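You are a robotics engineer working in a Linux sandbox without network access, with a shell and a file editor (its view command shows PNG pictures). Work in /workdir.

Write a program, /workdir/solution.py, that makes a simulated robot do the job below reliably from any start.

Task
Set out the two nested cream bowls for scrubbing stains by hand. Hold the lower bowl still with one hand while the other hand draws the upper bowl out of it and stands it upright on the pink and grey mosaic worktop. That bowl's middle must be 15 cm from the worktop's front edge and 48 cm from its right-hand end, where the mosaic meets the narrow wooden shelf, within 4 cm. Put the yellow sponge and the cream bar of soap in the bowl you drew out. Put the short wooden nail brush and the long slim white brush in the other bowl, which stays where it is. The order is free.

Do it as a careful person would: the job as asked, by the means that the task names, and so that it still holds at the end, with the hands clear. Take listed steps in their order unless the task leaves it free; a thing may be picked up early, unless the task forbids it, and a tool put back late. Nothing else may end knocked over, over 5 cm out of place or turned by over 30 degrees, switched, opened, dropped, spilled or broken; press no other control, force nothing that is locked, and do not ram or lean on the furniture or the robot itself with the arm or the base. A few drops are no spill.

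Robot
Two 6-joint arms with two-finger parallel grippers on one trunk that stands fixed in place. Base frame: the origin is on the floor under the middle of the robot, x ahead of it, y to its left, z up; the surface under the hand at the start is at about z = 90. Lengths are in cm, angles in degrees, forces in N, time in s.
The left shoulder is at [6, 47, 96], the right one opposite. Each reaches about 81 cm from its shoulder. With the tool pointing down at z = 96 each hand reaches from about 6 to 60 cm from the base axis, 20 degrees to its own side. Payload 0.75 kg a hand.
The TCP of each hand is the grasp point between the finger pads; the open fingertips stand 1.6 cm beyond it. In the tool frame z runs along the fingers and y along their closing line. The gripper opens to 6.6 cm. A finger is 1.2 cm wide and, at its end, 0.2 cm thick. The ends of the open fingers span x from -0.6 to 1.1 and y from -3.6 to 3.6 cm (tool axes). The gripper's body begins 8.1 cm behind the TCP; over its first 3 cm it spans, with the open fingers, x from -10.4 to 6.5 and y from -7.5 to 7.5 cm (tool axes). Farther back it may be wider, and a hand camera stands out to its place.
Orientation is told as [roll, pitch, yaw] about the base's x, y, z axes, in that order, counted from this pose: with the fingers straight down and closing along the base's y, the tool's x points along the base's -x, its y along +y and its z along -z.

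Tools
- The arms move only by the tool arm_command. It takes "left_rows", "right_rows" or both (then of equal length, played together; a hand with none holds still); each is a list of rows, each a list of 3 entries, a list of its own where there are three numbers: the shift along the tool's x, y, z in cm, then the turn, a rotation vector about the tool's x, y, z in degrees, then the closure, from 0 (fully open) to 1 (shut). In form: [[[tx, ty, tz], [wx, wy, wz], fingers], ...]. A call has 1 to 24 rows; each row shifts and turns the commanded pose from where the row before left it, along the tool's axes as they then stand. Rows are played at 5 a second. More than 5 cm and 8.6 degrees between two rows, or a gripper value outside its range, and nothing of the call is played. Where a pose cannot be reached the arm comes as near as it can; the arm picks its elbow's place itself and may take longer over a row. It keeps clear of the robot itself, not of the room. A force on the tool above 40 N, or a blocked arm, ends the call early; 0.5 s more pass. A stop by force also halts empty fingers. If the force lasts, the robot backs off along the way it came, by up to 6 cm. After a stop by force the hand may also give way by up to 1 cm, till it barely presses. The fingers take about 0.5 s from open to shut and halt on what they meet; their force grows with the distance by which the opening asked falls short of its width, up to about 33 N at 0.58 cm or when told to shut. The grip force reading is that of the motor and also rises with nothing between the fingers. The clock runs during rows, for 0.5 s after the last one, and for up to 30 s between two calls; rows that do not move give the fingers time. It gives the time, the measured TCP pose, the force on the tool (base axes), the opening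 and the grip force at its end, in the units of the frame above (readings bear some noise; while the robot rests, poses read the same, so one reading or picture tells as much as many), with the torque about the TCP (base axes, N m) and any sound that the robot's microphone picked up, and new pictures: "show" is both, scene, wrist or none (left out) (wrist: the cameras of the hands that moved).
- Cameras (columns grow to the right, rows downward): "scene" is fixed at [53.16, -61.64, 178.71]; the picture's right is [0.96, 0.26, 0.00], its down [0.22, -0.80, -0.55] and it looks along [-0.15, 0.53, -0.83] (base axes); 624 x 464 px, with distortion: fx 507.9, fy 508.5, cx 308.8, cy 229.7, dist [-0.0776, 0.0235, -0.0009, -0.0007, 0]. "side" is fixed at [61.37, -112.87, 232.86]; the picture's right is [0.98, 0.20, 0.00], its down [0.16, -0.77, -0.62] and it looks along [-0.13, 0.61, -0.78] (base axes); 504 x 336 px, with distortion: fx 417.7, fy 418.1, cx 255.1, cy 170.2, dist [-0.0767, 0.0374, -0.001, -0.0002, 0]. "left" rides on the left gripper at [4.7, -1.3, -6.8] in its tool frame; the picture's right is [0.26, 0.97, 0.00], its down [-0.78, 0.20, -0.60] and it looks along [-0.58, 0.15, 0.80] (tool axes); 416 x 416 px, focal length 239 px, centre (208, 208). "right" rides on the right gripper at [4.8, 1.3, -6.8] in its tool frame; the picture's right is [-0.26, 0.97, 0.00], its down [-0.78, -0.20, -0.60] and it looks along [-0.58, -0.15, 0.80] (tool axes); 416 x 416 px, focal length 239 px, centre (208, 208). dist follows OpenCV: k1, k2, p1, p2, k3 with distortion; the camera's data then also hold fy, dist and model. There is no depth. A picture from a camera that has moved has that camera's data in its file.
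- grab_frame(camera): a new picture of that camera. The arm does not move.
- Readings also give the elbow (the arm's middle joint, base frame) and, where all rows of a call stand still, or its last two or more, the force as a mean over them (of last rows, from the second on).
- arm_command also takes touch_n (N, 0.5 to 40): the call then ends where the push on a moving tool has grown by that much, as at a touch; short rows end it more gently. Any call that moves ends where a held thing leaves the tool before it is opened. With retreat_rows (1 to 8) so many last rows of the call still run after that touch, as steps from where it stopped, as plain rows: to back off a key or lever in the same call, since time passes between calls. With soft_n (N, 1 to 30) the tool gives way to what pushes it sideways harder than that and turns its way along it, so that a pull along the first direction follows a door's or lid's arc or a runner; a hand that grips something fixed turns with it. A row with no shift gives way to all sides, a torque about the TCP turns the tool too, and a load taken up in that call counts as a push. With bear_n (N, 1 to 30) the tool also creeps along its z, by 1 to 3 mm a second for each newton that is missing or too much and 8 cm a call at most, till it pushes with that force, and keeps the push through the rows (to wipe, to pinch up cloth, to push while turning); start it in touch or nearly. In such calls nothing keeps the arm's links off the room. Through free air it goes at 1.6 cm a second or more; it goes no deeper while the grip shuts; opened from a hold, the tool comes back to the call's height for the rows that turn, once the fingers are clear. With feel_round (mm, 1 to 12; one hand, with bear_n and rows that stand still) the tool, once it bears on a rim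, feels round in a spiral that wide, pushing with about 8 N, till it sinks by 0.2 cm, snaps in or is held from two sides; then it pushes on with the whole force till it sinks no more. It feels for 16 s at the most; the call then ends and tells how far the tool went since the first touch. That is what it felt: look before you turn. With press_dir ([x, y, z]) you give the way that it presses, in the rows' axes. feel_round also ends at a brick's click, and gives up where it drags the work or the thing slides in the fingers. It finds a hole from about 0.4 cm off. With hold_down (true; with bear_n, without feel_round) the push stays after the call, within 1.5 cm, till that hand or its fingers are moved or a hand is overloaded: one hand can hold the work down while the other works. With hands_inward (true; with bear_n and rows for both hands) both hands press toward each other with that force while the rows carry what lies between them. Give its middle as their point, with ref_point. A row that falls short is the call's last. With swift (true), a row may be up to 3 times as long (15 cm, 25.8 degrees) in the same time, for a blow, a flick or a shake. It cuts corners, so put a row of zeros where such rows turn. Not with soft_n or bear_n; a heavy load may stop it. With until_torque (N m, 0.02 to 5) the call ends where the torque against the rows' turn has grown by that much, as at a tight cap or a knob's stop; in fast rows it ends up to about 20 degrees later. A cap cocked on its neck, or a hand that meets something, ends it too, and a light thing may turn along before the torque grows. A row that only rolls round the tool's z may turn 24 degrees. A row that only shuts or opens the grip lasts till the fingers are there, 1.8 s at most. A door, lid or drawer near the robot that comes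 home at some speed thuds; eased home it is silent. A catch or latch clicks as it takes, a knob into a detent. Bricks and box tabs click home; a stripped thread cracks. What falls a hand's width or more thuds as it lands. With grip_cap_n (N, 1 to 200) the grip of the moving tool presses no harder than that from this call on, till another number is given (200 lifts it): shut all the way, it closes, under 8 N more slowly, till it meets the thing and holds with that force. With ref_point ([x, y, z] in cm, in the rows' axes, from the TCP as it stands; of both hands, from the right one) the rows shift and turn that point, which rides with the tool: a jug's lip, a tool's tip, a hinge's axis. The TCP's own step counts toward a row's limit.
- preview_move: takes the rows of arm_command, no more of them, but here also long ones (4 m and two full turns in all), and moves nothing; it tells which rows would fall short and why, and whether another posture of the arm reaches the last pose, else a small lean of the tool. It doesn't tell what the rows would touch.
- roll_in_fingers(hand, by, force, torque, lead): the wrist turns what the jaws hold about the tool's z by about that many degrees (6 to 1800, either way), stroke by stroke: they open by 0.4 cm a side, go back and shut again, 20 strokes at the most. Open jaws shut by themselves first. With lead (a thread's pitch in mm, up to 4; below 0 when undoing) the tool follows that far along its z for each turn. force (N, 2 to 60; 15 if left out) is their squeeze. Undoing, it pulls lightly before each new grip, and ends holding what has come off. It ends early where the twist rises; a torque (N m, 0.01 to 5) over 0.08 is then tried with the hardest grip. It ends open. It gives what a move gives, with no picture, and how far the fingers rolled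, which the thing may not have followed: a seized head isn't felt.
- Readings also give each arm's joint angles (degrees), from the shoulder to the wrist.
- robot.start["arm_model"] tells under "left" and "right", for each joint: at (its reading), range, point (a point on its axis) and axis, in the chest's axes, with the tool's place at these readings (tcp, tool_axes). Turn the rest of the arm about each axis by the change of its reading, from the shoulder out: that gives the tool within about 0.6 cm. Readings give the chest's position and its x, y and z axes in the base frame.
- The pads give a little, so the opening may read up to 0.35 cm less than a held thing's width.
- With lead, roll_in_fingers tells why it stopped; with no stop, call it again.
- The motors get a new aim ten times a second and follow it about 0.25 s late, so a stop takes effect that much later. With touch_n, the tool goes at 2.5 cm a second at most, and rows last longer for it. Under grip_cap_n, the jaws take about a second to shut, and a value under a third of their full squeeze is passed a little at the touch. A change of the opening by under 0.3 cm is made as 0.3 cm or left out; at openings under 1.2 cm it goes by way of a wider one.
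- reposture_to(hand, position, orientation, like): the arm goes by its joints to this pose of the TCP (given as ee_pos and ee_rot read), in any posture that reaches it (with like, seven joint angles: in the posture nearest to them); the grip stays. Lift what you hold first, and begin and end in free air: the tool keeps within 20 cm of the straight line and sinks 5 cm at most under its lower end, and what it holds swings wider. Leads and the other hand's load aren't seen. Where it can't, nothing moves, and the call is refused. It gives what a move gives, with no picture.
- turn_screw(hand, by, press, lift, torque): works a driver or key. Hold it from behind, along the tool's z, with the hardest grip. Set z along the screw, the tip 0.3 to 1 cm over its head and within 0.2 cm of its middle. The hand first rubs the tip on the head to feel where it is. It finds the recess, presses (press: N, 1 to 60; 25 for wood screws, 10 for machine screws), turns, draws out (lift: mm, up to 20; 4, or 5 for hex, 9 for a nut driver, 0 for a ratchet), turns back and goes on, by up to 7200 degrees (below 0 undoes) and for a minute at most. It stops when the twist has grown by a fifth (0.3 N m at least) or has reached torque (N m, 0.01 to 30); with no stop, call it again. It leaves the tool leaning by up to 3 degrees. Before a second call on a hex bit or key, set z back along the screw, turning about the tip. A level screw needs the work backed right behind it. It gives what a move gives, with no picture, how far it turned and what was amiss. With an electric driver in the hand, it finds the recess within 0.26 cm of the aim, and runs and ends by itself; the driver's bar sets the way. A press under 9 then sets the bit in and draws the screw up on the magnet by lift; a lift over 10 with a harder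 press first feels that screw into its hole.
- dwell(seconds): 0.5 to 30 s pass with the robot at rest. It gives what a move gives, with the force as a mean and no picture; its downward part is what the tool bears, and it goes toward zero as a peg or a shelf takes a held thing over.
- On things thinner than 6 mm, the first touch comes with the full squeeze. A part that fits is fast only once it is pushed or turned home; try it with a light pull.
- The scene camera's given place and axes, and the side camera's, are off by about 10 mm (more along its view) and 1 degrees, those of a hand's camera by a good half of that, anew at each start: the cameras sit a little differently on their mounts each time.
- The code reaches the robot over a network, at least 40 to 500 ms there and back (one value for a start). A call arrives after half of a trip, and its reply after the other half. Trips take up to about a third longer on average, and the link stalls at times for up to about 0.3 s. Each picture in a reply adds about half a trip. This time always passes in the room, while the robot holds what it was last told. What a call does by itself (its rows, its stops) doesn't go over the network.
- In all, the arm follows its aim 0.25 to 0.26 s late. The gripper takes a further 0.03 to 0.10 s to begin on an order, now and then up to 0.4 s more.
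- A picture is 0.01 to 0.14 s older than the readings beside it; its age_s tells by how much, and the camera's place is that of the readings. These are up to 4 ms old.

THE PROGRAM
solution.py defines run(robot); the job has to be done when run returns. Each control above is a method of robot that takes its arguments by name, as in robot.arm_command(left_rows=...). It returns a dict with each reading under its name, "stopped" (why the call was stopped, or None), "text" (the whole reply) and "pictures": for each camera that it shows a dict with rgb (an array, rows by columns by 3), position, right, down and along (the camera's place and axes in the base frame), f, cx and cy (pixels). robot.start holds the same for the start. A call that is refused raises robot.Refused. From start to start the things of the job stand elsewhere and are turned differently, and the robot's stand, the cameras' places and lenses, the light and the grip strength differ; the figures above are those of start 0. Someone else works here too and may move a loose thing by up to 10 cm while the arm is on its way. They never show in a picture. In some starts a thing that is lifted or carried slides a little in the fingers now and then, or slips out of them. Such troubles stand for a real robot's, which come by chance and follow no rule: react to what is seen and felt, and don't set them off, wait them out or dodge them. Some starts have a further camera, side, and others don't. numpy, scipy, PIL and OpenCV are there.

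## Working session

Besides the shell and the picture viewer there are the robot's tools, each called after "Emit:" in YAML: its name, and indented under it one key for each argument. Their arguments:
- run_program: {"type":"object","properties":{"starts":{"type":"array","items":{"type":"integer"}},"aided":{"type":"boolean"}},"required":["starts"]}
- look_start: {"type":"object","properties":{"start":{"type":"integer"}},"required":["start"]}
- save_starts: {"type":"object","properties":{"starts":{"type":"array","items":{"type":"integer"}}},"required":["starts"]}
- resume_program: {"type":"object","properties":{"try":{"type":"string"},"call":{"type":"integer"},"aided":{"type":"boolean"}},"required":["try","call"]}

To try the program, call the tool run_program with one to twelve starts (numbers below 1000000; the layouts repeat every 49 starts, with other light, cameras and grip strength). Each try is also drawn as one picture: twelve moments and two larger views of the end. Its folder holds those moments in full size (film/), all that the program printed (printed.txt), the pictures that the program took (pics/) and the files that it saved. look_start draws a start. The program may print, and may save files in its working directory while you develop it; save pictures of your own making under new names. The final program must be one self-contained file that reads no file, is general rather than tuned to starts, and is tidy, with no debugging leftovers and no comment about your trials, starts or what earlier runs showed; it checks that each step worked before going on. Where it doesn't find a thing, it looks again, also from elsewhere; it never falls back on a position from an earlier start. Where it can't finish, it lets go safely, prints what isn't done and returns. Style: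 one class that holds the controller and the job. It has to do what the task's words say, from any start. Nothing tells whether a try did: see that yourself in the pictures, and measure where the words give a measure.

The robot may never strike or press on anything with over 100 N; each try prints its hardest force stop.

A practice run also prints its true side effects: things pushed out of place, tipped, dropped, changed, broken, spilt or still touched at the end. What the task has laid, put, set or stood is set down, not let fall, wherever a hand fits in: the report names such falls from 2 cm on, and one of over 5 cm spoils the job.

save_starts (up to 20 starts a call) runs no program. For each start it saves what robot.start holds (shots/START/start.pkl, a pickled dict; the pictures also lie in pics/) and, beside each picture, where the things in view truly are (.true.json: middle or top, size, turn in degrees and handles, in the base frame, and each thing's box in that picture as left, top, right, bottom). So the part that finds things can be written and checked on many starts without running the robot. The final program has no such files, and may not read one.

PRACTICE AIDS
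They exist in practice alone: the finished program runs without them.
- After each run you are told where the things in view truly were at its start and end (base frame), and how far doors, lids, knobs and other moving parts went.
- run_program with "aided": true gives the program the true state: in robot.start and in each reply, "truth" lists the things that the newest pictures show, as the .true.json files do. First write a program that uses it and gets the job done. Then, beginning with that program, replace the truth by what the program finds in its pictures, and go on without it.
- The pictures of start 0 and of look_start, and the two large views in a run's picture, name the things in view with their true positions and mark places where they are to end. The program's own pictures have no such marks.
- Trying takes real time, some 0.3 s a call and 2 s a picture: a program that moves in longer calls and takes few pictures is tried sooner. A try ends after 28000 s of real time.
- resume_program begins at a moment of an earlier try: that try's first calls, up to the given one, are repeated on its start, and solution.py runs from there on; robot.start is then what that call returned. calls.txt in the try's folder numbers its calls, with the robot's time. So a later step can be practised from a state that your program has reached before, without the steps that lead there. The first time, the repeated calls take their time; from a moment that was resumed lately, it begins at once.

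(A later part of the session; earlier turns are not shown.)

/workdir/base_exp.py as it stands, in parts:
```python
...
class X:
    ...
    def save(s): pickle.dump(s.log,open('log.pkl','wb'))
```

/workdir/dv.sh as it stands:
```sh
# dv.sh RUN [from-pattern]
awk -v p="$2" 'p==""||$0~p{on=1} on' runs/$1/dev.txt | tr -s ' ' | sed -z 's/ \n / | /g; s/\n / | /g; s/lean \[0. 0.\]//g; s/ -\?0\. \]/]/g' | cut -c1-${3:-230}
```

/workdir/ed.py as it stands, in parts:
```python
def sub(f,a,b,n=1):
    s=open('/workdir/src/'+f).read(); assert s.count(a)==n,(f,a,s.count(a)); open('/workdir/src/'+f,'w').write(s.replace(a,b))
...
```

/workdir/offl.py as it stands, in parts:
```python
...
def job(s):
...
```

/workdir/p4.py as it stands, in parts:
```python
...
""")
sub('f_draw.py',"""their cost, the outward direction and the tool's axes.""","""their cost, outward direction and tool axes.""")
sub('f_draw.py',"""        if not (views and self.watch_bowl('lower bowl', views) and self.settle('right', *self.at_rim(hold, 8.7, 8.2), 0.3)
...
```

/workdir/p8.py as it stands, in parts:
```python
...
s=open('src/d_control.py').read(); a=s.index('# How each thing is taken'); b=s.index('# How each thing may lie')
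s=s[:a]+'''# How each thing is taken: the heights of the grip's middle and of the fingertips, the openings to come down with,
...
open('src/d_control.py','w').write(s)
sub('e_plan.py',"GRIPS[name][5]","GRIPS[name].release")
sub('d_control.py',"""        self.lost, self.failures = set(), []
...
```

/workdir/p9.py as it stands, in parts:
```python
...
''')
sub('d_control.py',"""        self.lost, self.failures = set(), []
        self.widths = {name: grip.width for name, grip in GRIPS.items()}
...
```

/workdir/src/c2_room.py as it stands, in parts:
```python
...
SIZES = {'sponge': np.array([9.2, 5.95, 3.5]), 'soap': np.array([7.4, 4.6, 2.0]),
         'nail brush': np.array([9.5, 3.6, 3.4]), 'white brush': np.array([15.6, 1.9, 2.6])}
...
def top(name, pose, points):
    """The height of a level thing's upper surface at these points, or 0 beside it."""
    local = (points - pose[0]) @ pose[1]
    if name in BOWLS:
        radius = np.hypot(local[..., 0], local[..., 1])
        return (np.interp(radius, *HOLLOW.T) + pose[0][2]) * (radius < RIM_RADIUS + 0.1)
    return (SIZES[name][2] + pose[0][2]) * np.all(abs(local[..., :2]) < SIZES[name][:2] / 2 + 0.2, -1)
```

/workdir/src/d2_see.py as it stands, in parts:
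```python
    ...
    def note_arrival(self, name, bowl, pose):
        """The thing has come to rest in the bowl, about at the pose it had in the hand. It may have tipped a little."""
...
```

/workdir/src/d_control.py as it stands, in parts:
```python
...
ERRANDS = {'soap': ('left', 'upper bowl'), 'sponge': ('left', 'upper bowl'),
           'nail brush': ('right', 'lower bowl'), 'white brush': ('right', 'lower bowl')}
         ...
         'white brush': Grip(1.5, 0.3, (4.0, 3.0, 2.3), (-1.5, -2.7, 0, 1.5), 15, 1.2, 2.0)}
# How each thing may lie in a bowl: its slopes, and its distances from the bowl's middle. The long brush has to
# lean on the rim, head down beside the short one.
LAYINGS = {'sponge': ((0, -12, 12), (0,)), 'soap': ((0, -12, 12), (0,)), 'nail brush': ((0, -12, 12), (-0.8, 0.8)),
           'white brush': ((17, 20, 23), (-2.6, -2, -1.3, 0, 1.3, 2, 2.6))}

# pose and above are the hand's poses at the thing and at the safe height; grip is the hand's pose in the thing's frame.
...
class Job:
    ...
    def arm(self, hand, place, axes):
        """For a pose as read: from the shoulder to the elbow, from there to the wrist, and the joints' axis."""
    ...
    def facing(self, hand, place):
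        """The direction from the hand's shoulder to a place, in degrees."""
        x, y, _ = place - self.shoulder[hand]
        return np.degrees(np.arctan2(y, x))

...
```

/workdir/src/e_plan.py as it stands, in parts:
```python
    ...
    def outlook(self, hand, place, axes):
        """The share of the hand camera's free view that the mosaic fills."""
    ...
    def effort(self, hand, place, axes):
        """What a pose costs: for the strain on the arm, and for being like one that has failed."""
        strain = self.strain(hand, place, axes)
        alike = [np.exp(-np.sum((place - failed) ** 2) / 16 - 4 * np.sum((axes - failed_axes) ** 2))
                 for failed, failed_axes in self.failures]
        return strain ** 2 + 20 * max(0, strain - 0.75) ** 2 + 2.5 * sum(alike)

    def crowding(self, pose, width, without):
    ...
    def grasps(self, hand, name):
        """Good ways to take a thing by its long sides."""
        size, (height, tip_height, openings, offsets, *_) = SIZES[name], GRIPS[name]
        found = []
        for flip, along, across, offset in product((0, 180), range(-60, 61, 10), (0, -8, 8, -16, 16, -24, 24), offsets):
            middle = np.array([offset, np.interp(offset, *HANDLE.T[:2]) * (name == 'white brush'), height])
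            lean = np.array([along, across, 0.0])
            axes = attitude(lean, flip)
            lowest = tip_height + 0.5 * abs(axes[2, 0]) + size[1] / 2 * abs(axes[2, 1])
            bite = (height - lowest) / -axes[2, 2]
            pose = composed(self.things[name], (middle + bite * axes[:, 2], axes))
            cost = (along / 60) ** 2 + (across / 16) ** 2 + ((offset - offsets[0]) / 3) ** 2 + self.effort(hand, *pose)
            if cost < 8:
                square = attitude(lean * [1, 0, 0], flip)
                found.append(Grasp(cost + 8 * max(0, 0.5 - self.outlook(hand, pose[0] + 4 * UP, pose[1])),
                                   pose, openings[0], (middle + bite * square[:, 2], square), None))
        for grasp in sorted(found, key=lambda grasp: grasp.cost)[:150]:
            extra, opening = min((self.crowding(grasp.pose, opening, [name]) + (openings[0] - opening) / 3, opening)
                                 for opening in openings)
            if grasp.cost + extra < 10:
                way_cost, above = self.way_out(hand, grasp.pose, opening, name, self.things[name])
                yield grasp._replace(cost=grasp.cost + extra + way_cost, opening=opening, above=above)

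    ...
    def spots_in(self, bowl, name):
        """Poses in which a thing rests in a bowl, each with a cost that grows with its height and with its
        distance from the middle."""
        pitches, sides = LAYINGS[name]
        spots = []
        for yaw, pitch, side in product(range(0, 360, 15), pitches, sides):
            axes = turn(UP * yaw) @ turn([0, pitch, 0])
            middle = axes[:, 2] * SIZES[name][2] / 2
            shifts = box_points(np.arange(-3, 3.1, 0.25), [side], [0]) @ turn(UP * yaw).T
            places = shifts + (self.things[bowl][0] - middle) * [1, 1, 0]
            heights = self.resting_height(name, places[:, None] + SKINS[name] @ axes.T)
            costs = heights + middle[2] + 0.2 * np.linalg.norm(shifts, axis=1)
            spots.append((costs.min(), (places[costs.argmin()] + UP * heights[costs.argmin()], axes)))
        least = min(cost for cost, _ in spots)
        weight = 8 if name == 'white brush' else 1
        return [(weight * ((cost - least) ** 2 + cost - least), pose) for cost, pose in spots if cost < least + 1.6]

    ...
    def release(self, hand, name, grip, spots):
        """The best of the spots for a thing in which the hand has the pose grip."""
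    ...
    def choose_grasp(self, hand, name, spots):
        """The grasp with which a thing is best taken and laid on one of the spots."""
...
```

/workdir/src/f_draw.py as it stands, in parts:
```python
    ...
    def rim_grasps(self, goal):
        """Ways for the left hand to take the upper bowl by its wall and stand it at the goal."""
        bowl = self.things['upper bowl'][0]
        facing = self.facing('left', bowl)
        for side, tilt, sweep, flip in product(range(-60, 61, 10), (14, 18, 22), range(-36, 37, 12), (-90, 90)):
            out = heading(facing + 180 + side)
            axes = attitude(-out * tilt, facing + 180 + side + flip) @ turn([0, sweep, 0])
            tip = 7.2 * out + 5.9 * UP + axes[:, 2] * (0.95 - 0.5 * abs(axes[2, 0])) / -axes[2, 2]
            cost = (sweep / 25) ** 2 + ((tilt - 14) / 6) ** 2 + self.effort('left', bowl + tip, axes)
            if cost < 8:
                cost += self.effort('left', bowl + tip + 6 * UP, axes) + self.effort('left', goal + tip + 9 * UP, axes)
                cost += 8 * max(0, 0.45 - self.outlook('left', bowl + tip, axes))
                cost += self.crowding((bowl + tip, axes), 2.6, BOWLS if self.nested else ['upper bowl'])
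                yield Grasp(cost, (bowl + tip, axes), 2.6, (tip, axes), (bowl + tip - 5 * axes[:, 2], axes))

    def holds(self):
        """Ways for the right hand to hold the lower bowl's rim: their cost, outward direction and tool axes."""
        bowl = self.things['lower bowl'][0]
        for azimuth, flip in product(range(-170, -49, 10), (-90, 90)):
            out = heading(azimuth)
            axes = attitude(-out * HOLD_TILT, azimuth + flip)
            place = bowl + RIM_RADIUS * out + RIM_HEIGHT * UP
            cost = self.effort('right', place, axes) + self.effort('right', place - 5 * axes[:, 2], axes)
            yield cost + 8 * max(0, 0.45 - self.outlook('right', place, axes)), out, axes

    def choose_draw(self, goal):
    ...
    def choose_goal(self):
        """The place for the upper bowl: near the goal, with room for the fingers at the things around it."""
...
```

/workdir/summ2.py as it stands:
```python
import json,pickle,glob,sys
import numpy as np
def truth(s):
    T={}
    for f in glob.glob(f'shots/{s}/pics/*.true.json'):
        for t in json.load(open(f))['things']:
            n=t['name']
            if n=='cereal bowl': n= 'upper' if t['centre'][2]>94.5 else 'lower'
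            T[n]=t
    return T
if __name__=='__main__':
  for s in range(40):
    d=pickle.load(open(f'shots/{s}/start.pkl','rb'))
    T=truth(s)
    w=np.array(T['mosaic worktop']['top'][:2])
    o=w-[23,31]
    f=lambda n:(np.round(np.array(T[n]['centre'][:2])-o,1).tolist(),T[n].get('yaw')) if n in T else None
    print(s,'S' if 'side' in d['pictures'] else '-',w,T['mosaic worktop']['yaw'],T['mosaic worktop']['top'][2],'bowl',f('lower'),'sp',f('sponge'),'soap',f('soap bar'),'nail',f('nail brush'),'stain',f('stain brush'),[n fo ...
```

```bash
cd /workdir && for r in runs/02[4-7]_*; do n=$(basename $r); grep -h -E '^[0-9]+ [0-9]+s (shut_on|take) left soap' $r/dev.txt | tr -s ' ' | awk -v n=$n '{printf "%s %s\n", n, $0}' | grep -v 'shut_on left soap False' | cut -c1-110; done | head -150
```

```text
024_start1 81 129s shut_on left soap True l [19.95 61.98 0.7 ] lag [ 0.06 0.15 -0.2 ] w 4.71 
024_start1 82 132s take left soap True l [19.88 62.07 8.92] lag [-0.1 0.14 -0.63] w 4.73 
024_start17 79 134s shut_on left soap True l [14.43 65.09 0.11] lag [-0.09 -0.15 0.01] w 4.55 
024_start17 81 139s take left soap False l [14.44 64.99 8.67] lag [-0.02 0. 0.03] w 6.60 
024_start17 95 166s shut_on left soap True l [12.56 65.99 0.3 ] lag [-0.02 0.05 0.04] w 4.55 
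024_start17 96 169s take left soap True l [12.49 66.03 8.94] lag [-0.11 0.08 -0.21] w 4.55 
024_start19 88 123s shut_on left soap True l [11.2 64.43 0.58] lag [-0.01 -0.14 0.39] w 4.71 
024_start19 89 126s take left soap True l [11.17 64.5 8.11] lag [-0.11 0.04 -1.45] w 4.71 
024_start3 91 127s shut_on left soap True l [14.16 62.7 0.75] lag [ 0.08 0.06 -0.09] w 4.71 
024_start3 92 129s take left soap True l [14.12 62.81 9.14] lag [ 0.01 0.1 -0.42] w 4.71 
024_start35 78 100s take left soap False l [13.27 64.2 3.73] lag [-0.06 0.05 -0.1 ] w 6.61 
024_start35 96 127s shut_on left soap True l [ 6.33 62.5 0.07] lag [-0.18 0.05 -0.18] w 4.55 
024_start35 97 130s take left soap True l [ 6.18 62.48 7.97] lag [-0.15 0. -1.18] w 4.55 
024_start37 77 105s shut_on left soap True l [15.81 64.64 0.3 ] lag [-0.01 -0.23 0.04] w 4.57 
024_start37 78 107s take left soap True l [15.72 64.66 8.82] lag [-0.13 -0.11 -0.33] w 4.57 
024_start39 77 132s shut_on left soap True l [15.64 63.1 0.1 ] lag [-0.05 -0.22 -0.14] w 4.56 
024_start39 78 134s take left soap True l [15.5 63.17 8.8 ] lag [-0.13 -0.07 -0.35] w 4.56 
024_start5 79 127s shut_on left soap True l [17.46 63.51 0.25] lag [-0.03 -0.2 -0.02] w 4.55 
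024_start5 80 130s take left soap True l [17.3 63.43 8.66] lag [-0.12 -0.13 -0.49] w 4.55 
024_start6 156 193s shut_on left soap True l [26.83 61.92 0.51] lag [-0.26 -0.12 0.18] w 4.72 
024_start6 157 196s take left soap True l [26.6 63.09 9.11] lag [-0.14 -0.04 -0.36] w 4.72 
024_start7 87 134s shut_on left soap True l [ 9.77 62.83 0.27] lag [ 0.03 0.13 -0.14] w 4.55 
024_start7 88 136s take left soap True l [ 9.72 62.87 8.59] lag [-0.04 0.1 -0.56] w 4.55 
025_start53 80 128s shut_on left soap True l [19.24 63.98 0.63] lag [0.01 0.12 0.12] w 4.56 
025_start53 81 131s take left soap True l [18.98 64.13 8.88] lag [-0.15 0.02 -0.35] w 4.56 
025_start57 81 143s take left soap False l [19.27 64.94 3.82] lag [ 0.09 -0.01 0.15] w 6.59 
025_start57 96 171s shut_on left soap True l [12.47 67.08 0.21] lag [-0.1 -0. -0.04] w 4.58 
025_start57 97 174s take left soap True l [12.52 67.06 9.14] lag [-0.05 -0.02 -0.09] w 4.58 
025_start58 73 115s shut_on left soap True l [19.24 64.96 0.23] lag [ 0.05 0.25 -0.19] w 4.56 
025_start58 74 117s take left soap True l [19.46 65.09 8.78] lag [ 0.1 0.15 -0.37] w 4.56 
025_start59 75 130s shut_on left soap True l [19.92 65.3 0.22] lag [-0.13 0.11 -0.13] w 4.57 
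025_start59 76 132s take left soap True l [20.01 65.39 8.7 ] lag [-0. -0.02 -0.45] w 4.57 
025_start60 76 115s shut_on left soap True l [19.39 63.05 0.03] lag [-0.05 0.16 -0.34] w 4.56 
025_start60 77 117s take left soap True l [19.41 63.22 8.71] lag [-0.12 0.09 -0.44] w 4.56 
025_start61 112 177s take left soap False l [25.53 62.64 3.8 ] lag [-0.22 -0.32 0.43] w 6.59 
025_start61 128 206s shut_on left soap True l [17.69 66.41 0.06] lag [-0.25 0.04 -0.08] w 4.56 
025_start61 129 208s take left soap True l [17.64 66.34 8.78] lag [-0.17 0.13 -0.37] w 4.56 
025_start62 73 109s shut_on left soap True l [ 6.26 63.79 0.21] lag [-0.09 0.03 -0.2 ] w 4.56 
025_start62 74 111s take left soap True l [ 6.22 63.84 8.89] lag [-0.03 0.11 -0.26] w 4.56 
025_start64 75 107s take left soap False l [21.55 64.93 3.77] lag [ 0.04 -0.02 0.31] w 6.59 
025_start64 90 133s shut_on left soap True l [27.21 61.91 0.54] lag [-0.01 -0.09 0.2 ] w 4.72 
025_start64 91 135s take left soap True l [26. 61.94 9. ] lag [ 0.04 0.14 -0.47] w 4.72 
025_start65 76 102s shut_on left soap True l [27.55 63.17 0.44] lag [-0.09 -0.2 0.25] w 4.71 
025_start65 77 104s take left soap True l [26.36 63.36 9.23] lag [ 0.03 0.19 -0.24] w 4.71 
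025_start67 82 124s shut_on left soap True l [21.43 62.84 0.41] lag [-0.05 -0.1 -0.05] w 4.55 
025_start67 83 126s take left soap True l [21.35 62.81 8.78] lag [-0.06 -0. -0.37] w 4.55 
025_start70 81 129s shut_on left soap True l [27.15 64.99 0.26] lag [0.18 0.17 0.09] w 4.56 
025_start70 82 131s take left soap True l [27.21 65.12 8.79] lag [ 0.02 0.11 -0.36] w 4.56 
025_start70 104 170s shut_on left soap True l [24.27 53.37 1.1 ] lag [ 0.03 -0.1 0.22] w 4.83 
025_start70 105 173s take left soap True l [20.45 56.04 9.86] lag [-0.27 0.03 -0.08] w 4.71 
025_start72 84 155s shut_on left soap True l [ 7.26 63.19 0.14] lag [-0.2 0.01 -0.2 ] w 4.56 
025_start72 85 158s take left soap True l [ 7.06 63.34 7.9 ] lag [-0.21 0.13 -1.25] w 4.56 
026_start100 81 128s shut_on left soap True l [24.18 64.14 0.16] lag [-0.2 -0.13 0.04] w 4.57 
026_start100 82 130s take left soap True l [24.02 64.11 8.61] lag [-0.29 -0.1 -0.54] w 4.57 
026_start112 78 119s shut_on left soap True l [14.87 65.93 0.27] lag [-0.16 -0.14 -0.05] w 4.58 
026_start112 79 122s take left soap True l [14.64 65.74 8.74] lag [-0.25 -0.12 -0.41] w 4.58 
026_start118 78 104s shut_on left soap True l [11.58 62.47 0.4 ] lag [-0.02 -0.06 -0.05] w 4.72 
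026_start118 79 107s take left soap True l [11.51 62.5 9.1 ] lag [-0.13 -0.05 -0.37] w 4.72 
026_start120 75 107s shut_on left soap True l [25.2 63.03 0.38] lag [0.01 0.09 0.12] w 4.55 
026_start120 76 109s take left soap True l [25.08 63.01 8.98] lag [-0.06 0.05 -0.26] w 4.55 
026_start122 73 96s shut_on left soap True l [19.57 62.41 0.48] lag [ 0.03 -0.06 -0.29] w 4.72 
026_start122 74 98s take left soap True l [19.46 62.36 9. ] lag [-0.04 -0.02 -0.47] w 4.72 
026_start124 81 116s shut_on left soap True l [ 7.62 64.8 0.59] lag [ 0.06 -0.07 0.09] w 4.56 
026_start124 82 118s take left soap True l [ 7.67 65.08 8.04] lag [ 0.16 0.13 -1.11] w 4.56 
026_start125 81 134s shut_on left soap True l [ 7.12 63.1 0.35] lag [-0.09 -0.04 -0. ] w 4.55 
026_start125 82 137s take left soap True l [ 7.11 63.17 8.8 ] lag [-0.1 -0. -0.35] w 4.55 
026_start126 82 133s take left soap False l [22.87 61.89 3.94] lag [ 0.1 -0.02 0.16] w 6.61 
026_start126 99 161s shut_on left soap True l [16.22 67.45 0.26] lag [ 0.01 0.08 -0.17] w 4.55 
026_start126 100 163s take left soap True l [14.76 67.67 8.84] lag [ 0.06 0.2 -0.4 ] w 4.55 
026_start129 79 127s shut_on left soap True l [23.47 64.26 0.3 ] lag [-0.01 -0.03 -0.08] w 4.56 
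026_start129 80 129s take left soap True l [23.29 64.33 8.82] lag [-0.18 0.02 -0.33] w 4.56 
026_start134 78 130s shut_on left soap True l [ 9.68 63.88 0.12] lag [-0.1 0.09 -0.34] w 4.56 
026_start134 79 132s take left soap True l [ 9.47 64.07 8.47] lag [-0.26 0.14 -0.68] w 4.56 
026_start136 79 121s shut_on left soap True l [16.18 63.34 0.36] lag [-0.18 0.06 -0. ] w 4.71 
026_start136 81 126s take left soap False l [15.92 63.41 8.34] lag [ 0.01 -0. -0. ] w 6.58 
026_start136 97 149s shut_on left soap True l [16.28 64.11 0.49] lag [0.03 0.04 0.09] w 4.73 
026_start136 98 151s take left soap True l [16.12 64.04 9.3 ] lag [-0.14 -0. -0.17] w 4.73 
026_start98 83 111s shut_on left soap True l [11.46 65.91 0.31] lag [ 0.14 -0.09 -0. ] w 4.55 
026_start98 84 113s take left soap True l [11.6 65.89 8.74] lag [-0.01 0.05 -0.41] w 4.55 
027_start102 76 121s take left soap False l [19.05 63.91 3.18] lag [-0.08 -0.08 0.02] w 6.59 
027_start102 92 145s shut_on left soap True l [13.39 59.54 0.93] lag [-0.16 0.3 -0.38] w 4.72 
027_start102 93 147s take left soap True l [ 9.4 63.3 9.26] lag [-0.34 0.02 -0.45] w 4.72 
027_start103 86 116s shut_on left soap True l [17.35 63.42 0.13] lag [ 0.04 -0.2 0.08] w 4.56 
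027_start103 87 118s take left soap True l [17.3 63.51 8.73] lag [-0.09 -0.04 -0.42] w 4.56 
027_start112 106 150s shut_on left soap True l [14.8 65.92 0.17] lag [-0.14 -0.2 0.02] w 4.55 
027_start112 107 152s take left soap True l [14.87 65.79 8.7 ] lag [-0.01 -0.09 -0.45] w 4.55 
027_start120 114 154s take left soap False l [24.81 63.26 3.22] lag [0.04 0.07 0.23] w 6.61 
027_start120 132 181s shut_on left soap True l [19.83 58.16 1.22] lag [0.07 0.16 0.22] w 4.30 
027_start120 133 184s take left soap True l [20.74 59.01 9.98] lag [ 0.05 0.01 -0.18] w 1.39 
027_start120 156 224s shut_on left soap True l [19.8 57.86 1.25] lag [0.23 0.15 0.24] w 4.34 
027_start120 158 228s take left soap False l [21.46 59.86 10.21] lag [-0.02 0.12 0.04] w 5.78 
027_start120 172 250s shut_on left soap True l [19.55 57.59 1.23] lag [0.12 0.16 0.18] w 4.09 
027_start120 174 254s take left soap False l [22.63 60.71 10.22] lag [0.07 0.01 0.05] w 5.81 
027_start120 216 310s shut_on left soap True l [19.31 57.3 0.88] lag [0.03 0.17 0.1 ] w 4.84 
027_start120 217 312s take left soap True l [19.33 57.34 9.46] lag [ 0.04 0.18 -0.41] w 4.70 
027_start125 77 136s shut_on left soap True l [ 7.13 63.12 0.3 ] lag [-0.11 -0.07 -0.02] w 4.55 
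027_start125 78 138s take left soap True l [ 7.02 63.13 8.79] lag [-0.19 -0.02 -0.36] w 4.55 
027_start127 82 111s take left soap False l [ 5.56 63.6 3.02] lag [-0.12 -0.37 -0.08] w 6.60 
027_start127 97 135s shut_on left soap True l [14.44 65.34 0.23] lag [-0.18 -0.3 -0.08] w 4.56 
027_start127 98 137s take left soap True l [14.26 65.28 8.67] lag [-0.24 -0.12 -0.48] w 4.56 
027_start68 73 103s shut_on left soap True l [11.15 64.26 0.4 ] lag [-0.15 -0.11 -0.13] w 4.55 
027_start68 74 105s take left soap True l [10.95 64.51 8.74] lag [-0.24 0.07 -0.41] w 4.55 
027_start76 86 128s shut_on left soap True l [ 7.27 63.08 0.37] lag [ 0.03 -0.16 0.09] w 4.58 
027_start76 87 130s take left soap True l [ 7.08 63.06 8.8 ] lag [-0.13 -0.08 -0.35] w 4.58 
```

```bash
cd /workdir && sh dv.sh 027_start102 'MISJ' 420 | head -30; cat runs/027_start102/printed.txt; cat offl.py; cat plan3.py
```

```text
122 191s MISJUDGED [np.float64(0.6934838256870118)]
128 203s shut_on left sponge False l [27.18 47.85 0.52] lag [0.02 0.23 0.07] w 1.52 | sponge true [27.2 44.5 3. ] t0 err [ 2.07 -0.06 -1.6 ] 1
129 205s let_go left l [27.17 47.84 0.48] lag [0.01 0.22 0.03] w 6.59
129 205s take left sponge False l [27.17 47.84 0.48] lag [0.01 0.22 0.03] w 6.59 | sponge true [27.3 44.5 3. ] t0 err [ 2.07 0.04 -1.6 ] 1 | s lower 1.12 | f lower n4 0.70 | s upper 1.26 | f upper n4 0.68 | s spong 0.56 | f spong n4 0.75 | s soap 0.03 | s nail 1.65 | f nail n4 0.87 | s white 1.06 | f white n4 0.74
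136 212s review | lower true [14.3 29.7 3.4] t0 err [-0.03 -0.02]  | sponge true [27.3 44.5 3. ] t0 err [ 0.43 -0.35 -1.6 ] 7 | soap true [13.5 48.5 2.8] t4 err [0.15 0.06 0.38] 0 | nail brush true [30.6 22.5 1.7] t0 err [ 0.3 -0.01] -1 | white brush true [21.4 5. 1.3] t0 err [-0.06 -0.02] -0 | upper true [13.8 48.5 3.4] t0 err [-0.19 -0.03]  | f spong n1 0.96
139 222s watch sponge True | sponge true [27.3 44.5 3. ] t0 err [ 0.09 -0.38 -1.6 ] 7 | f spong n1 1.00
143 227s watch sponge True | sponge true [27.3 44.5 3. ] t0 err [ 0.1 -0.36 -1.6 ] 7
147 237s shut_on left sponge True l [27.3 46.24 1.15] lag [0.01 0.09 0.29] w 2.46 | sponge true [27.5 44.4 3. ] t0 err [ 0.2 -0.16 -1.6 ] 7
147 237s feels_right left sponge False l [27.3 46.24 1.15] lag [0.01 0.09 0.29] w 2.46 | sponge true [27.5 44.4 3. ] t0 err [ 0.2 -0.16 -1.6 ] 7
148 238s let_go left l [27.31 46.2 1.13] lag [0.02 0.05 0.27] w 6.59
148 238s take left sponge False l [27.31 46.2 1.13] lag [0.02 0.05 0.27] w 6.59 | sponge true [27.3 44.4 3. ] t0 err [ 0.2 -0.36 -1.6 ] 7 | s lower 1.15 | f lower n4 0.70 | s upper 1.24 | f upper n4 0.74 | s spong 0.57 | f spong n4 0.73 | s soap 0.05 | s nail 1.67 | f nail n4 0.86 | s white 1.02 | f white n4 0.72
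156 249s review | lower true [14.3 29.7 3.4] t0 err [ 0. 0.07]  | sponge true [27.3 44.4 3. ] t0 err [ 0.52 -0.35 -1.6 ] 7 | soap true [13.5 48.5 2.8] t4 err [0.22 0.1 0.38] 0 | nail brush true [30.6 22.5 1.7] t0 err [ 0.27 0.] -0 | white brush true [21.4 5. 1.3] t0 err [-0.09 -0.04] -0 | upper true [13.8 48.5 3.4] t0 err [-0.25 -0.09]  | s lower 1.20 | f lower n4 0.72 | s upper 1.25 | f upper n4 0.66 | s spong 0.58 
164 257s review | lower true [14.3 29.7 3.4] t0 err [-0.04 -0.04]  | sponge true [27.3 44.4 3. ] t0 err [ 0.47 -0.34 -1.6 ] 8 | soap true [13.5 48.5 2.8] t4 err [0.21 0.05 0.38] 0 | nail brush true [30.6 22.5 1.7] t0 err [ 0.3 0.01] -0 | white brush true [21.4 5. 1.3] t0 err [-0.03 -0.03] -0 | upper true [13.8 48.5 3.4] t0 err [-0.25 -0.04]  | s lower 1.19 | f lower n4 0.71 | s upper 1.26 | f upper n4 0.69 | s spong 
172 265s review | lower true [14.3 29.7 3.4] t0 err [-0.03 -0.03]  | sponge true [27.3 44.4 3. ] t0 err [ 0.49 -0.35 -1.6 ] 8 | soap true [13.5 48.5 2.8] t4 err [0.17 0.08 0.38] 0 | nail brush true [30.6 22.5 1.7] t0 err [ 0.26 0.04] -0 | white brush true [21.4 5. 1.3] t0 err [-0.05 -0.04] -0 | upper true [13.8 48.5 3.4] t0 err [-0.2 -0.05]  | s lower 1.23 | f lower n4 0.76 | s upper 1.27 | f upper n4 0.69 | s spong 
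180 274s review | lower true [14.3 29.7 3.4] t0 err [-0.03 -0.02]  | sponge true [27.3 44.4 3. ] t0 err [ 0.5 -0.35 -1.6 ] 7 | soap true [13.5 48.5 2.8] t4 err [0.14 0.09 0.38] 0 | nail brush true [30.6 22.5 1.7] t0 err [ 0.29 0.01] -1 | white brush true [21.4 5. 1.3] t0 err [-0.06 -0.04] -1 | upper true [13.8 48.5 3.4] t0 err [-0.17 -0.05]  | f nail n1 0.85
182 282s watch nail brush True | nail brush true [30.6 22.5 1.7] t0 err [ 0.17 0.09] -1 | f nail n1 1.00
185 286s watch nail brush True | nail brush true [30.6 22.5 1.7] t0 err [ 0.11 0.05] -1
188 293s shut_on right nail brush True r [31.34 22.63 1.35] lag [0.08 0.22 0.45] w 3.59 | nail brush true [30.8 22.3 1.7] t0 err [ 0.11 -0.23] 1
188 293s feels_right right nail brush True r [31.34 22.63 1.35] lag [0.08 0.22 0.45] w 3.59 | nail brush true [30.8 22.3 1.7] t0 err [ 0.11 -0.23] 1
189 296s take right nail brush True r [27.97 21.21 9.97] lag [ 0.21 0.02 -0.15] w 3.59 | nail brush true [27.4 20.8 10.4] t1 err [-0.29 0.05 -0.04] -1 | f lower n1 0.50
191 299s watch_bowl lower bowl True l [ 7.63 58.19 21.41] lag [-0.36 0.17 0.47] w 6.59 r [12.23 28.49 10.05] lag [ 0.25 -0.13] w 3.59 | lower true [14.3 29.7 3.4] t0 err [ 0.04 0.17] 
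204 315s let_go right r [14.8 29.01 2.81] lag [-0.04 0.28 0.67] w 5.03
206 322s shut_on right nail brush False r [12.06 29.76 10.61] lag [0.05 0.1 0.51] w 0.00 | nail brush true [13.9 29.8 3.5] t7 err [-0.42 0.23 -0.18] -2
207 324s let_go right r [12.06 29.76 10.66] lag [0.05 0.1 0.56] w 6.59
207 324s lay right nail brush lower bowl r [12.06 29.76 10.66] lag [0.05 0.1 0.56] w 6.59 | nail brush true [13.9 29.8 3.5] t7 err [-0.42 0.23 -0.18] -2 | lower true [14.3 29.7 3.4] t0 err [ 0.04 0.17] 
208 324s note_arrival nail brush lower bowl | nail brush true [13.9 29.8 3.5] t7 err [-0.39 0.64 0.26] -2 | lower true [14.3 29.7 3.4] t0 err [ 0.04 0.17]  | s lower 0.80 | f lower n4 0.68 | s upper 1.27 | f upper n4 0.70 | s spong 0.59 | f spong n4 0.75 | s soap 0.03 | s nail 0.02 | s white 1.03 | f white n4 0.75
214 329s review | lower true [14.3 29.7 3.4] t0 err [-0. 0.08]  | sponge true [27.3 44.4 3. ] t0 err [ 0.52 -0.33 -1.6 ] 7 | soap true [13.5 48.5 2.8] t4 err [0.21 0.07 0.38] 0 | nail brush true [13.9 29.8 3.5] t7 err [-0.37 0.73 0.26] -2 | white brush true [21.4 5. 1.3] t0 err [-0.07 -0.04] -0 | upper true [13.8 48.5 3.4] t0 err [-0.24 -0.06]  | f white n1 0.72
216 337s watch white brush True | white brush true [21.4 5. 1.3] t0 err [-0.04 0.05] -1 | f white n1 0.76
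219 341s watch white brush True | white brush true [21.4 5. 1.3] t0 err [0.58 0.03] -1
222 348s shut_on right white brush True r [19.73 5.2 0.3 ] lag [-0.05 0.18 -0.15] w 1.05 | white brush true [21.3 4.9 1.3] t1 err [0.63 0.17] 0
Looking again: there is no way to take the sponge
Looking again: there is no way to take the sponge
Looking again: there is no way to take the sponge
Not done: the sponge is not in the upper bowl
import pickle,time,sys
from summ2 import truth
def load(*fs): return ''.join(open(f'src/{f}.py').read() for f in fs)
import os
exec(load(*[f for f in('a_mosaic','b_fingers','c1_colour','c2_room','d_control','d2_see','e_plan','f_draw','g_job') if os.path.exists(f'src/{f}.py')]))
np.set_printoptions(precision=1,suppress=True,linewidth=220)
class R: pass
NM={'sponge':('sponge',90),'soap':('soap bar',90),'nail brush':('nail brush',0),'white brush':('stain brush',90),'lower bowl':('lower',0),'upper bowl':('upper',0)}
def job(s):
    r=R(); r.start=pickle.load(open(f'shots/{s}/start.pkl','rb')); j=Job(r); T=truth(s); w=T['mosaic worktop']['top']; j.origin=np.array([w[0]-26,w[1]-34,90])
    st=r.start
    for h in HANDS:
        m=st['arm_model'][h]; J=np.array([m['point'][1],m['point'][3],m['point'][5],m['tcp']]); j.shoulder[h]=np.array(st['chest position'])+J[0]-j.origin; j.links[h]=np.linalg.norm(np.diff(J,axis=0),axis=1); j.take_aim(h)
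        v=j.given_view(st['pictures'][h]); p,A=j.read(h); j.mount[h]={**v,'p':(v['p']-p)@A,'R':A.T@v['R']}
    for n,(tn,dy) in NM.items():
        t=T[tn]; c=np.array(t['centre'])-j.origin; c[2]=2.5*(n=='upper bowl'); j.things[n]=c,turn(UP*(t.get('yaw',0)+dy))
    return j
from offl import *
from multiprocessing import Pool
def one(s):
    j=job(s); j.nested=False; j.things['upper bowl']=(j.choose_goal(),np.eye(3)); out=[]
    for name,(hand,bowl) in list(ERRANDS.items())[2:]:
        t=time.time(); g=j.choose_grasp(hand,name,j.spots_in(bowl,name))
        if g is None: out.append((s,name,)+(np.nan,)*9); continue
        r=j.release(hand,name,g.grip,j.spots_in(bowl,name)); t=time.time()-t
        d=r.above[0]-r.pose[0]; load=placed(SKINS[name],r.spot)
        c=min(j.room(load+d*p,[name]) for p in np.arange(1.2/d[2],1,.03))
        mid=r.spot[0]+r.spot[1][:,2]*SIZES[name][2]/2-j.things[bowl][0]
        out.append((s,name,g.cost,np.degrees(np.arctan2(np.hypot(*d[:2]),d[2])),c,j.strain(hand,*r.pose),j.strain(hand,*r.above),max(j.strain(hand,*g.pose),j.strain(hand,*g.above)),np.hypot(*mid[:2]),mid[2],t))
        j.note_arrival(name,bowl,r.spot)
    return out
if __name__=='__main__':
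    R=[x for o in Pool(2).map(one,range(40)) for x in o]; pickle.dump(R,open('data/plan3_%s.pkl'%sys.argv[1],'wb'))
    np.set_printoptions(precision=2)
    print('cost slant clear strain@pose strain@above strain@grasp r z time')
    for n in list(ERRANDS)[2:]:
        A=np.array([x[2:] for x in R if x[1]==n]); print(n); print(np.nanpercentile(A,[0,10,50,90,100],axis=0)); print(' tight',[(x[0],round(x[3]),round(float(x[4]),2)) for x in R if x[1]==n and not x[4]>0.25])
```

View /workdir/runs/027_start102/film.png

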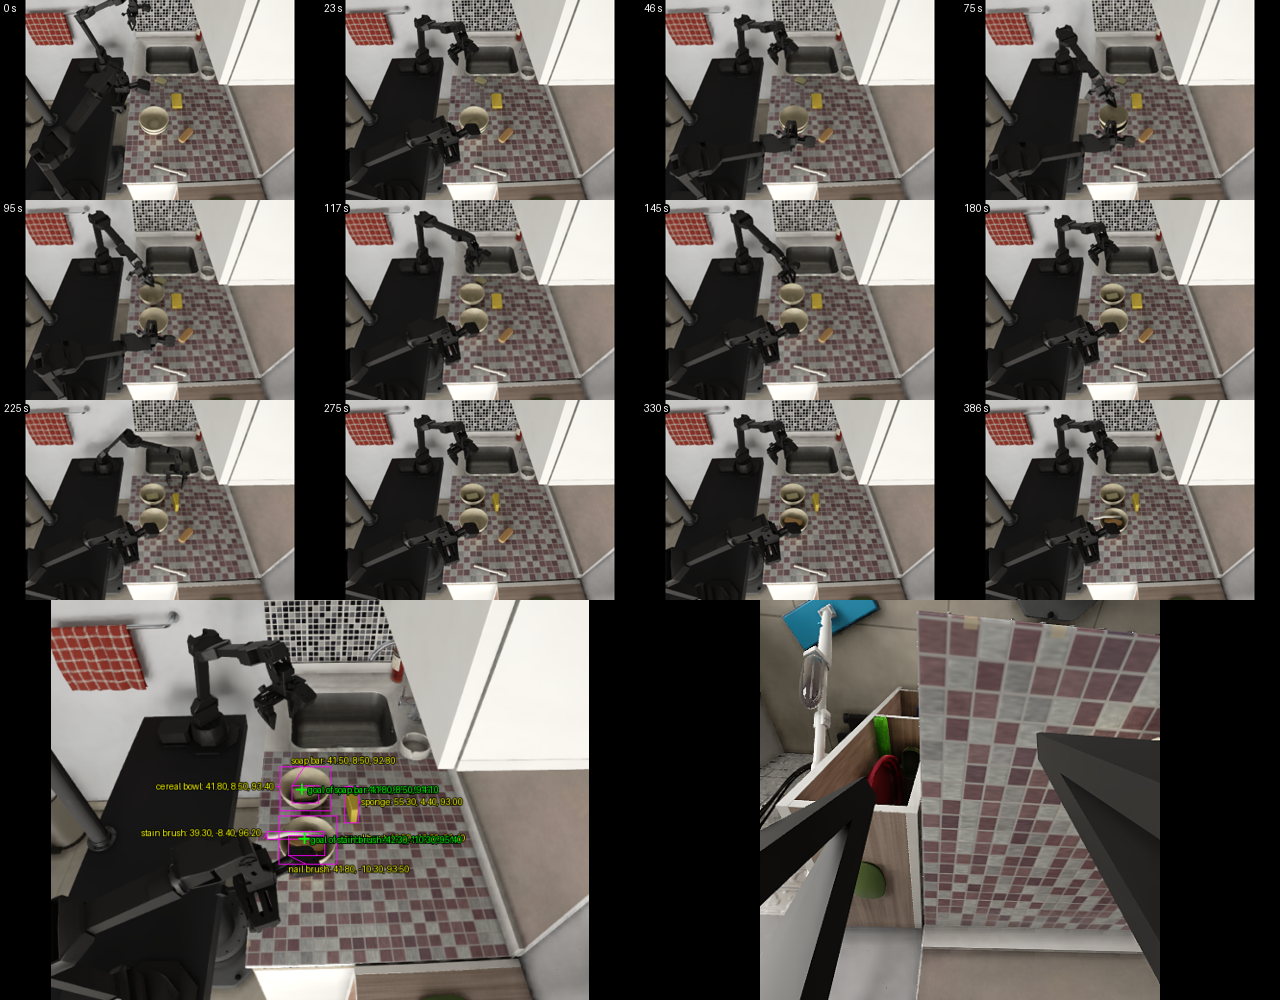

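```bash
cd /workdir && cp -r src src_027 && cat ed.py && python - <<'E'
from ed import *
sub('e_plan','''        """What a pose costs: for the strain on the arm, and for being like one that has failed."""
        strain = self.strain(hand, place, axes)
        alike = [np.exp(-np.sum((place - failed) ** 2) / 16 - 4 * np.sum((axes - failed_axes) ** 2))
                 for failed, failed_axes in self.failures]
        return strain ** 2 + 20 * max(0, strain - 0.75) ** 2 + 2.5 * sum(alike)
''','''        """What a pose costs for the strain on the arm."""
        strain = self.strain(hand, place, axes)
        return strain ** 2 + 20 * max(0, strain - 0.75) ** 2

    def doubt(self, place, axes):
        """What a pose costs for being like those that have failed."""
        return 3 * sum(np.exp(-np.sum((place - failed) ** 2) / 16 - 4 * np.sum((axes - failed_axes) ** 2))
                       for failed, failed_axes in self.failures)
''')
sub('e_plan','''            if cost < 8:
                square''','''            if cost < 8 and tip_height + size[1] * abs(axes[2, 1]) < size[2] - 0.3:
                square''')
sub('e_plan','''                yield grasp._replace(cost=grasp.cost + extra + way_cost, opening=opening, above=above)''',
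'''                cost = grasp.cost + extra + way_cost + self.doubt(*grasp.pose)
                yield grasp._replace(cost=cost, opening=opening, above=above)''')
sub('e_plan','''"""Good ways to take a thing by its long sides."""''','''"""Good ways to take a thing by its long sides, with both fingertips below its top."""''')
sub('f_draw','''                cost += 8 * max(0, 0.45 - self.outlook('left', bowl + tip, axes))
''','''                cost += 8 * max(0, 0.45 - self.outlook('left', bowl + tip, axes)) + self.doubt(bowl + tip, axes)
''')
sub('f_draw','''            cost = self.effort('right', place, axes) + self.effort('right', place - 5 * axes[:, 2], axes)
            yield cost + 8 * max(0, 0.45 - self.outlook('right', place, axes)), out, axes''','''            cost = self.effort('right', place, axes) + self.effort('right', place - 5 * axes[:, 2], axes)
            cost += 8 * max(0, 0.45 - self.outlook('right', place, axes)) + self.doubt(place, axes)
            yield cost, out, axes''')
E
cat > plan5.py <<'E'
from offl import *
from multiprocessing import Pool
def one(s):
    j=job(s); j.nested=False; j.things['upper bowl']=(j.choose_goal(),np.eye(3)); out=[s]
    f=j.facing('right',j.things['lower bowl'][0])
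    for name,(hand,bowl) in list(ERRANDS.items())[2:]:
        g=j.choose_grasp(hand,name,j.spots_in(bowl,name))
        r=j.release(hand,name,g.grip,j.spots_in(bowl,name))
        A=r.spot[1]; yaw=np.degrees(np.arctan2(A[1,0],A[0,0]))
        mid=r.spot[0]+A[:,2]*SIZES[name][2]/2-j.things[bowl][0]
        rel=(yaw-f+180)%360-180
        if name=='nail brush': rel=(rel+90)%180-90
        out+=[g.cost,rel,mid[2]]
        j.note_arrival(name,bowl,r.spot)
    return out
if __name__=='__main__':
    R=np.array(Pool(2).map(one,range(40))); np.save('data/plan5_%s.npy'%sys.argv[1],R)
    print('s  nail: cost yaw z   white: cost yaw z'); print(R[np.argsort(-R[:,6])][:int(sys.argv[2])]); print(np.percentile(R,[0,10,50,90,100],axis=0), R.mean(0))
E
OMP_NUM_THREADS=1 python plan5.py a 40
```

```text
def sub(f,a,b,n=1):
    s=open('/workdir/src/'+f).read(); assert s.count(a)==n,(f,a,s.count(a)); open('/workdir/src/'+f,'w').write(s.replace(a,b))
def method(f,name,new):
    """Replace a method or function by name."""
    import re
    s=open('/workdir/src/'+f).read(); m=re.search(r'^( *)def %s\(.*?(?=^\1(?:def |# ---|@|class |[A-Z])|\Z)'%name,s,re.S|re.M); assert m,name
    tail=m.group(0)[len(m.group(0).rstrip('\n')):]
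    open('/workdir/src/'+f,'w').write(s[:m.start()]+(new.strip('\n')+tail if new.strip() else '')+s[m.end():])
s  nail: cost yaw z   white: cost yaw z
[[  27.     9.3  -36.3    3.6    7.2   53.7    6.7]
 [   5.     2.5    7.9    3.4    3.6  127.9    6.6]
 [  19.     0.3   50.     3.4    3.3  -40.     6.6]
 [  25.     0.4   -3.3    3.4    2.8  131.7    6.4]
 [  17.     0.1   -4.5    3.4    2.8  130.5    6.4]
 [  11.     0.     7.2    3.4    2.8  142.2    6.4]
 [  33.     0.     8.1    3.4    2.8  143.1    6.4]
 [  32.     0.4    3.7    3.4    2.8  138.7    6.4]
 [   2.     0.4   -6.1    3.4    3.2  143.9    6.2]
 [  18.     0.1  -10.1    3.4    3.2  139.9    6.2]
 [   3.     1.    -5.7    3.4    3.2  144.3    6.2]
 [  35.     0.4   -9.2    3.4    2.9  140.8    6.2]
 [   1.     0.    12.     3.4    2.8   42.     6.1]
 [  31.     0.    -4.5    3.4    2.9   10.5    6.1]
 [  29.     0.4   -6.3    3.4    4.     8.7    6.1]
 [  28.     0.1    1.5    3.4    2.7   16.5    6.1]
 [  15.     1.1   -1.9    3.4    3.1  163.1    6.1]
 [   6.     0.4   -0.7    3.4    3.6  164.3    6.1]
 [  16.     0.1   12.3    3.4    2.7  -17.7    6.1]
 [  13.     0.4  -52.9    3.4    2.4  -37.9    6.1]
 [  22.     0.   -78.5    3.4    2.4  116.5    6.1]
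 [  24.     0.   -52.7    3.4    3.   -37.7    6.1]
 [   0.     0.   -52.3    3.4    3.1  -37.3    6.1]
 [  12.     0.1  -67.5    3.4    2.9  -52.5    6.1]
 [  36.     0.   -62.6    3.4    2.4  -47.6    6.1]
 [  14.     3.6   -5.3    3.4    6.   174.7    6.1]
 [   7.     0.    11.     3.4    2.5 -154.     6.1]
 [  34.     0.     7.5    3.4    2.4   22.5    6.1]
 [  10.     0.     8.2    3.4    2.6   23.2    6.1]
 [   9.     0.1    8.2    3.4    2.6   23.2    6.1]
 [  21.     0.     8.8    3.4    2.7   23.8    6.1]
 [   8.     0.     7.5    3.4    2.4   22.5    6.1]
 [  38.     0.     7.8    3.4    2.6   22.8    6.1]
 [  26.     0.4    5.8    3.4    3.2  170.8    6.1]
 [  39.     0.8   -4.     3.4    4.1  176.     6.1]
 [  30.     0.1   56.3    3.4    3.3 -108.7    6.1]
 [  23.     0.2   49.7    3.4    3.4 -115.3    6.1]
 [  20.     0.1   12.3    3.4    2.7 -152.7    6.1]
 [  37.     1.3   -7.3    3.6    0.6  157.7    5.9]
 [   4.     0.5  -74.7    3.6    1.6   90.3    5.9]]
[[   0.     0.   -78.5    3.4    0.6 -154.     5.9]
 [   3.9    0.   -53.9    3.4    2.4  -58.1    6.1]
 [  19.5    0.1   -1.3    3.4    2.8   32.9    6.1]
 [  35.1    1.1   12.3    3.4    3.6  163.3    6.4]
 [  39.     9.3   56.3    3.6    7.2  176.     6.7]] [19.5  0.6 -6.5  3.4  3.  51.6  6.2]Traceback (most recent call last):
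  File "<stdin>", line 2, in <module>
  File "/workdir/ed.py", line 2, in sub
    s=open('/workdir/src/'+f).read(); assert s.count(a)==n,(f,a,s.count(a)); open('/workdir/src/'+f,'w').write(s.replace(a,b))
      ~~~~^^^^^^^^^^^^^^^^^^^
FileNotFoundError: [Errno 2] No such file or directory: '/workdir/src/e_plan'
```

```bash
cd /workdir && python - <<'E'
from ed import *
sub('e_plan.py','''        """What a pose costs: for the strain on the arm, and for being like one that has failed."""
        strain = self.strain(hand, place, axes)
        alike = [np.exp(-np.sum((place - failed) ** 2) / 16 - 4 * np.sum((axes - failed_axes) ** 2))
                 for failed, failed_axes in self.failures]
        return strain ** 2 + 20 * max(0, strain - 0.75) ** 2 + 2.5 * sum(alike)
''','''        """What a pose costs for the strain on the arm."""
        strain = self.strain(hand, place, axes)
        return strain ** 2 + 20 * max(0, strain - 0.75) ** 2

    def doubt(self, place, axes):
        """What a pose costs for being like those that have failed."""
        return 3 * sum(np.exp(-np.sum((place - failed) ** 2) / 16 - 4 * np.sum((axes - failed_axes) ** 2))
                       for failed, failed_axes in self.failures)
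''')
sub('e_plan.py','''            if cost < 8:
                square''','''            if cost < 8 and tip_height + size[1] * abs(axes[2, 1]) < size[2] - 0.3:
                square''')
sub('e_plan.py','''                yield grasp._replace(cost=grasp.cost + extra + way_cost, opening=opening, above=above)''',
'''                cost = grasp.cost + extra + way_cost + self.doubt(*grasp.pose)
                yield grasp._replace(cost=cost, opening=opening, above=above)''')
sub('e_plan.py','''"""Good ways to take a thing by its long sides."""''','''"""Good ways to take a thing by its long sides, with both fingertips below its top."""''')
sub('f_draw.py','''                cost += 8 * max(0, 0.45 - self.outlook('left', bowl + tip, axes))
''','''                cost += 8 * max(0, 0.45 - self.outlook('left', bowl + tip, axes)) + self.doubt(bowl + tip, axes)
''')
sub('f_draw.py','''            cost = self.effort('right', place, axes) + self.effort('right', place - 5 * axes[:, 2], axes)
            yield cost + 8 * max(0, 0.45 - self.outlook('right', place, axes)), out, axes''','''            cost = self.effort('right', place, axes) + self.effort('right', place - 5 * axes[:, 2], axes)
            cost += 8 * max(0, 0.45 - self.outlook('right', place, axes)) + self.doubt(place, axes)
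            yield cost, out, axes''')
sub('e_plan.py','''        pitches, sides = LAYINGS[name]
''','''        pitches, sides, centring, weight = LAYINGS[name]
''')
sub('e_plan.py','''0.2 * np.linalg.norm(shifts, axis=1)''','''centring * np.linalg.norm(shifts, axis=1)''')
sub('e_plan.py','''        weight = 8 if name == 'white brush' else 1
''','')
sub('d_control.py','''# How each thing may lie in a bowl: its slopes, and its distances from the bowl's middle. The long brush has to
# lean on the rim, head down beside the short one.
LAYINGS = {'sponge': ((0, -12, 12), (0,)), 'soap': ((0, -12, 12), (0,)), 'nail brush': ((0, -12, 12), (-0.8, 0.8)),
           'white brush': ((17, 20, 23), (-2.6, -2, -1.3, 0, 1.3, 2, 2.6))}
''','''# How each thing may lie in a bowl: its slopes, its distances from the bowl's middle, what such distance costs beside
# height, and how much both matter. The long brush has to lean on the rim, head down beside the short one.
LAYINGS = {'sponge': ((0, -12, 12), (0,), 0.2, 1), 'soap': ((0, -12, 12), (0,), 0.2, 1),
           'nail brush': ((0, -12, 12), (-0.8, 0.8), 0.2, 1),
           'white brush': ((17, 20, 23), (-2.6, -2, -1.3, 0, 1.3, 2, 2.6), 0.1, 8)}
''')
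E
sed -i 's/out+=\[g.cost,rel,mid\[2\]\]/out+=[g.cost,rel,mid[2]]; d=r.above[0]-r.pose[0]; load=placed(SKINS[name],r.spot); ex=[np.hypot(*mid[:2]),min(j.room(load+d*p,[name]) for p in np.arange(1.2\/d[2],1,.03)),max(j.strain(hand,*p) for p in (r.pose,r.above,g.pose,g.above))]/; s/    return out$/    return out+ex/' plan5.py; OMP_NUM_THREADS=1 python plan5.py b 40
```

```text
s  nail: cost yaw z   white: cost yaw z
[[  27.     9.3  -36.3    3.6   10.8   53.7    6.7    1.3    0.6    0.7]
 [  31.     0.    -4.5    3.4    3.3   25.5    6.1    3.     0.7    0.7]
 [   5.     2.5    7.9    3.4    3.6 -172.1    6.1    3.8    0.6    0. ]
 [  26.     0.4    5.8    3.4    3.6 -174.2    6.1    3.8    0.7    0.3]
 [  15.     1.1   -1.9    3.4    3.6  178.1    6.1    3.8    0.6    0.1]
 [   6.     0.4   -0.7    3.4    3.6  179.3    6.1    3.8    0.6    0. ]
 [  14.     3.6   -5.3    3.4    8.3  159.7    6.1    3.8    0.5    0.9]
 [  39.     0.8   -4.     3.4    3.7  176.     6.1    3.8    0.6    0.4]
 [  20.     0.1   12.3    3.4    2.9 -152.7    6.1    3.2    0.6    0.4]
 [   7.     0.    11.     3.4    2.8 -154.     6.1    3.2    0.6    0.2]
 [  21.     0.     8.8    3.4    3.    23.8    6.1    3.2    0.6    0.7]
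 [  22.     0.   -78.5    3.4    2.6  116.5    6.1    3.2    0.6    0. ]
 [   9.     0.1    8.2    3.4    2.9   23.2    6.1    3.2    0.6    0.8]
 [   8.     0.     7.5    3.4    2.7   22.5    6.1    3.2    0.5    0. ]
 [  10.     0.     8.2    3.4    2.9   23.2    6.1    3.2    0.6    0.8]
 [  28.     0.1    1.5    3.4    3.    16.5    6.1    3.2    0.6    0.7]
 [  34.     0.     7.5    3.4    2.7   22.5    6.1    3.2    0.5    0. ]
 [  38.     0.     7.8    3.4    2.9   22.8    6.1    3.2    0.6    0.7]
 [  30.     0.1   56.3    3.4    3.5 -108.7    6.1    3.2    0.6    0.8]
 [  23.     0.2   49.7    3.4    3.6 -115.3    6.1    3.2    0.6    0.9]
 [  36.     0.   -62.6    3.4    2.7  -47.6    6.1    3.2    0.5    0. ]
 [  16.     0.1   12.3    3.4    3.1 -152.7    6.1    3.2    0.6    0.5]
 [  13.     0.4  -52.9    3.4    2.7  -37.9    6.1    3.2    0.5    0.2]
 [  24.     0.   -52.7    3.4    3.1  127.3    6.     4.     0.7    0.4]
 [   0.     0.   -52.3    3.4    3.1  127.7    6.     4.     0.7    0.5]
 [  18.     0.1  -10.1    3.4    3.2  169.9    6.     4.     0.7    0.6]
 [  29.     0.4   -6.3    3.4    4.1  173.7    6.     4.     0.5    0.5]
 [  35.     0.4   -9.2    3.4    3.2  170.8    6.     4.     0.7    0. ]
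 [  25.     0.4   -3.3    3.4    3.   176.7    6.     4.     0.7    0.2]
 [   3.     1.    -5.7    3.4    3.3  174.3    6.     4.     0.5    0.2]
 [   2.     0.4   -6.1    3.4    3.3  173.9    6.     4.     0.5    0.1]
 [  17.     0.1   -4.5    3.4    3.1  175.5    6.     4.     0.7    0. ]
 [  11.     0.     7.2    3.4    3.  -172.8    6.     4.     0.8    0. ]
 [  33.     0.     8.1    3.4    3.  -171.9    6.     4.     0.8    0. ]
 [  32.     0.4    3.7    3.4    3.  -176.3    6.     4.     0.7    0.2]
 [   1.     0.    12.     3.4    3.  -168.     6.     4.     0.8    0. ]
 [  12.     0.1  -67.5    3.4    3.4  112.5    6.     4.     0.7    0.8]
 [  19.     0.3   50.     3.4    4.4 -130.     5.9    3.4    0.3    0.8]
 [  37.     1.3   -7.3    3.6    0.6  157.7    5.9    3.4    0.6    0.5]
 [   4.     0.5  -74.7    3.6    1.6   90.3    5.9    3.4    0.6    1. ]]
[[   0.     0.   -78.5    3.4    0.6 -176.3    5.9    1.3    0.3    0. ]
 [   3.9    0.   -53.9    3.4    2.7 -171.9    6.     3.2    0.5    0. ]
 [  19.5    0.1   -1.3    3.4    3.1   23.5    6.1    3.6    0.6    0.4]
 [  35.1    1.1   12.3    3.4    3.7  175.5    6.1    4.     0.7    0.8]
 [  39.     9.3   56.3    3.6   10.8  179.3    6.7    4.     0.8    1. ]] [19.5  0.6 -6.5  3.4  3.4 23.5  6.1  3.5  0.6  0.4]
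```

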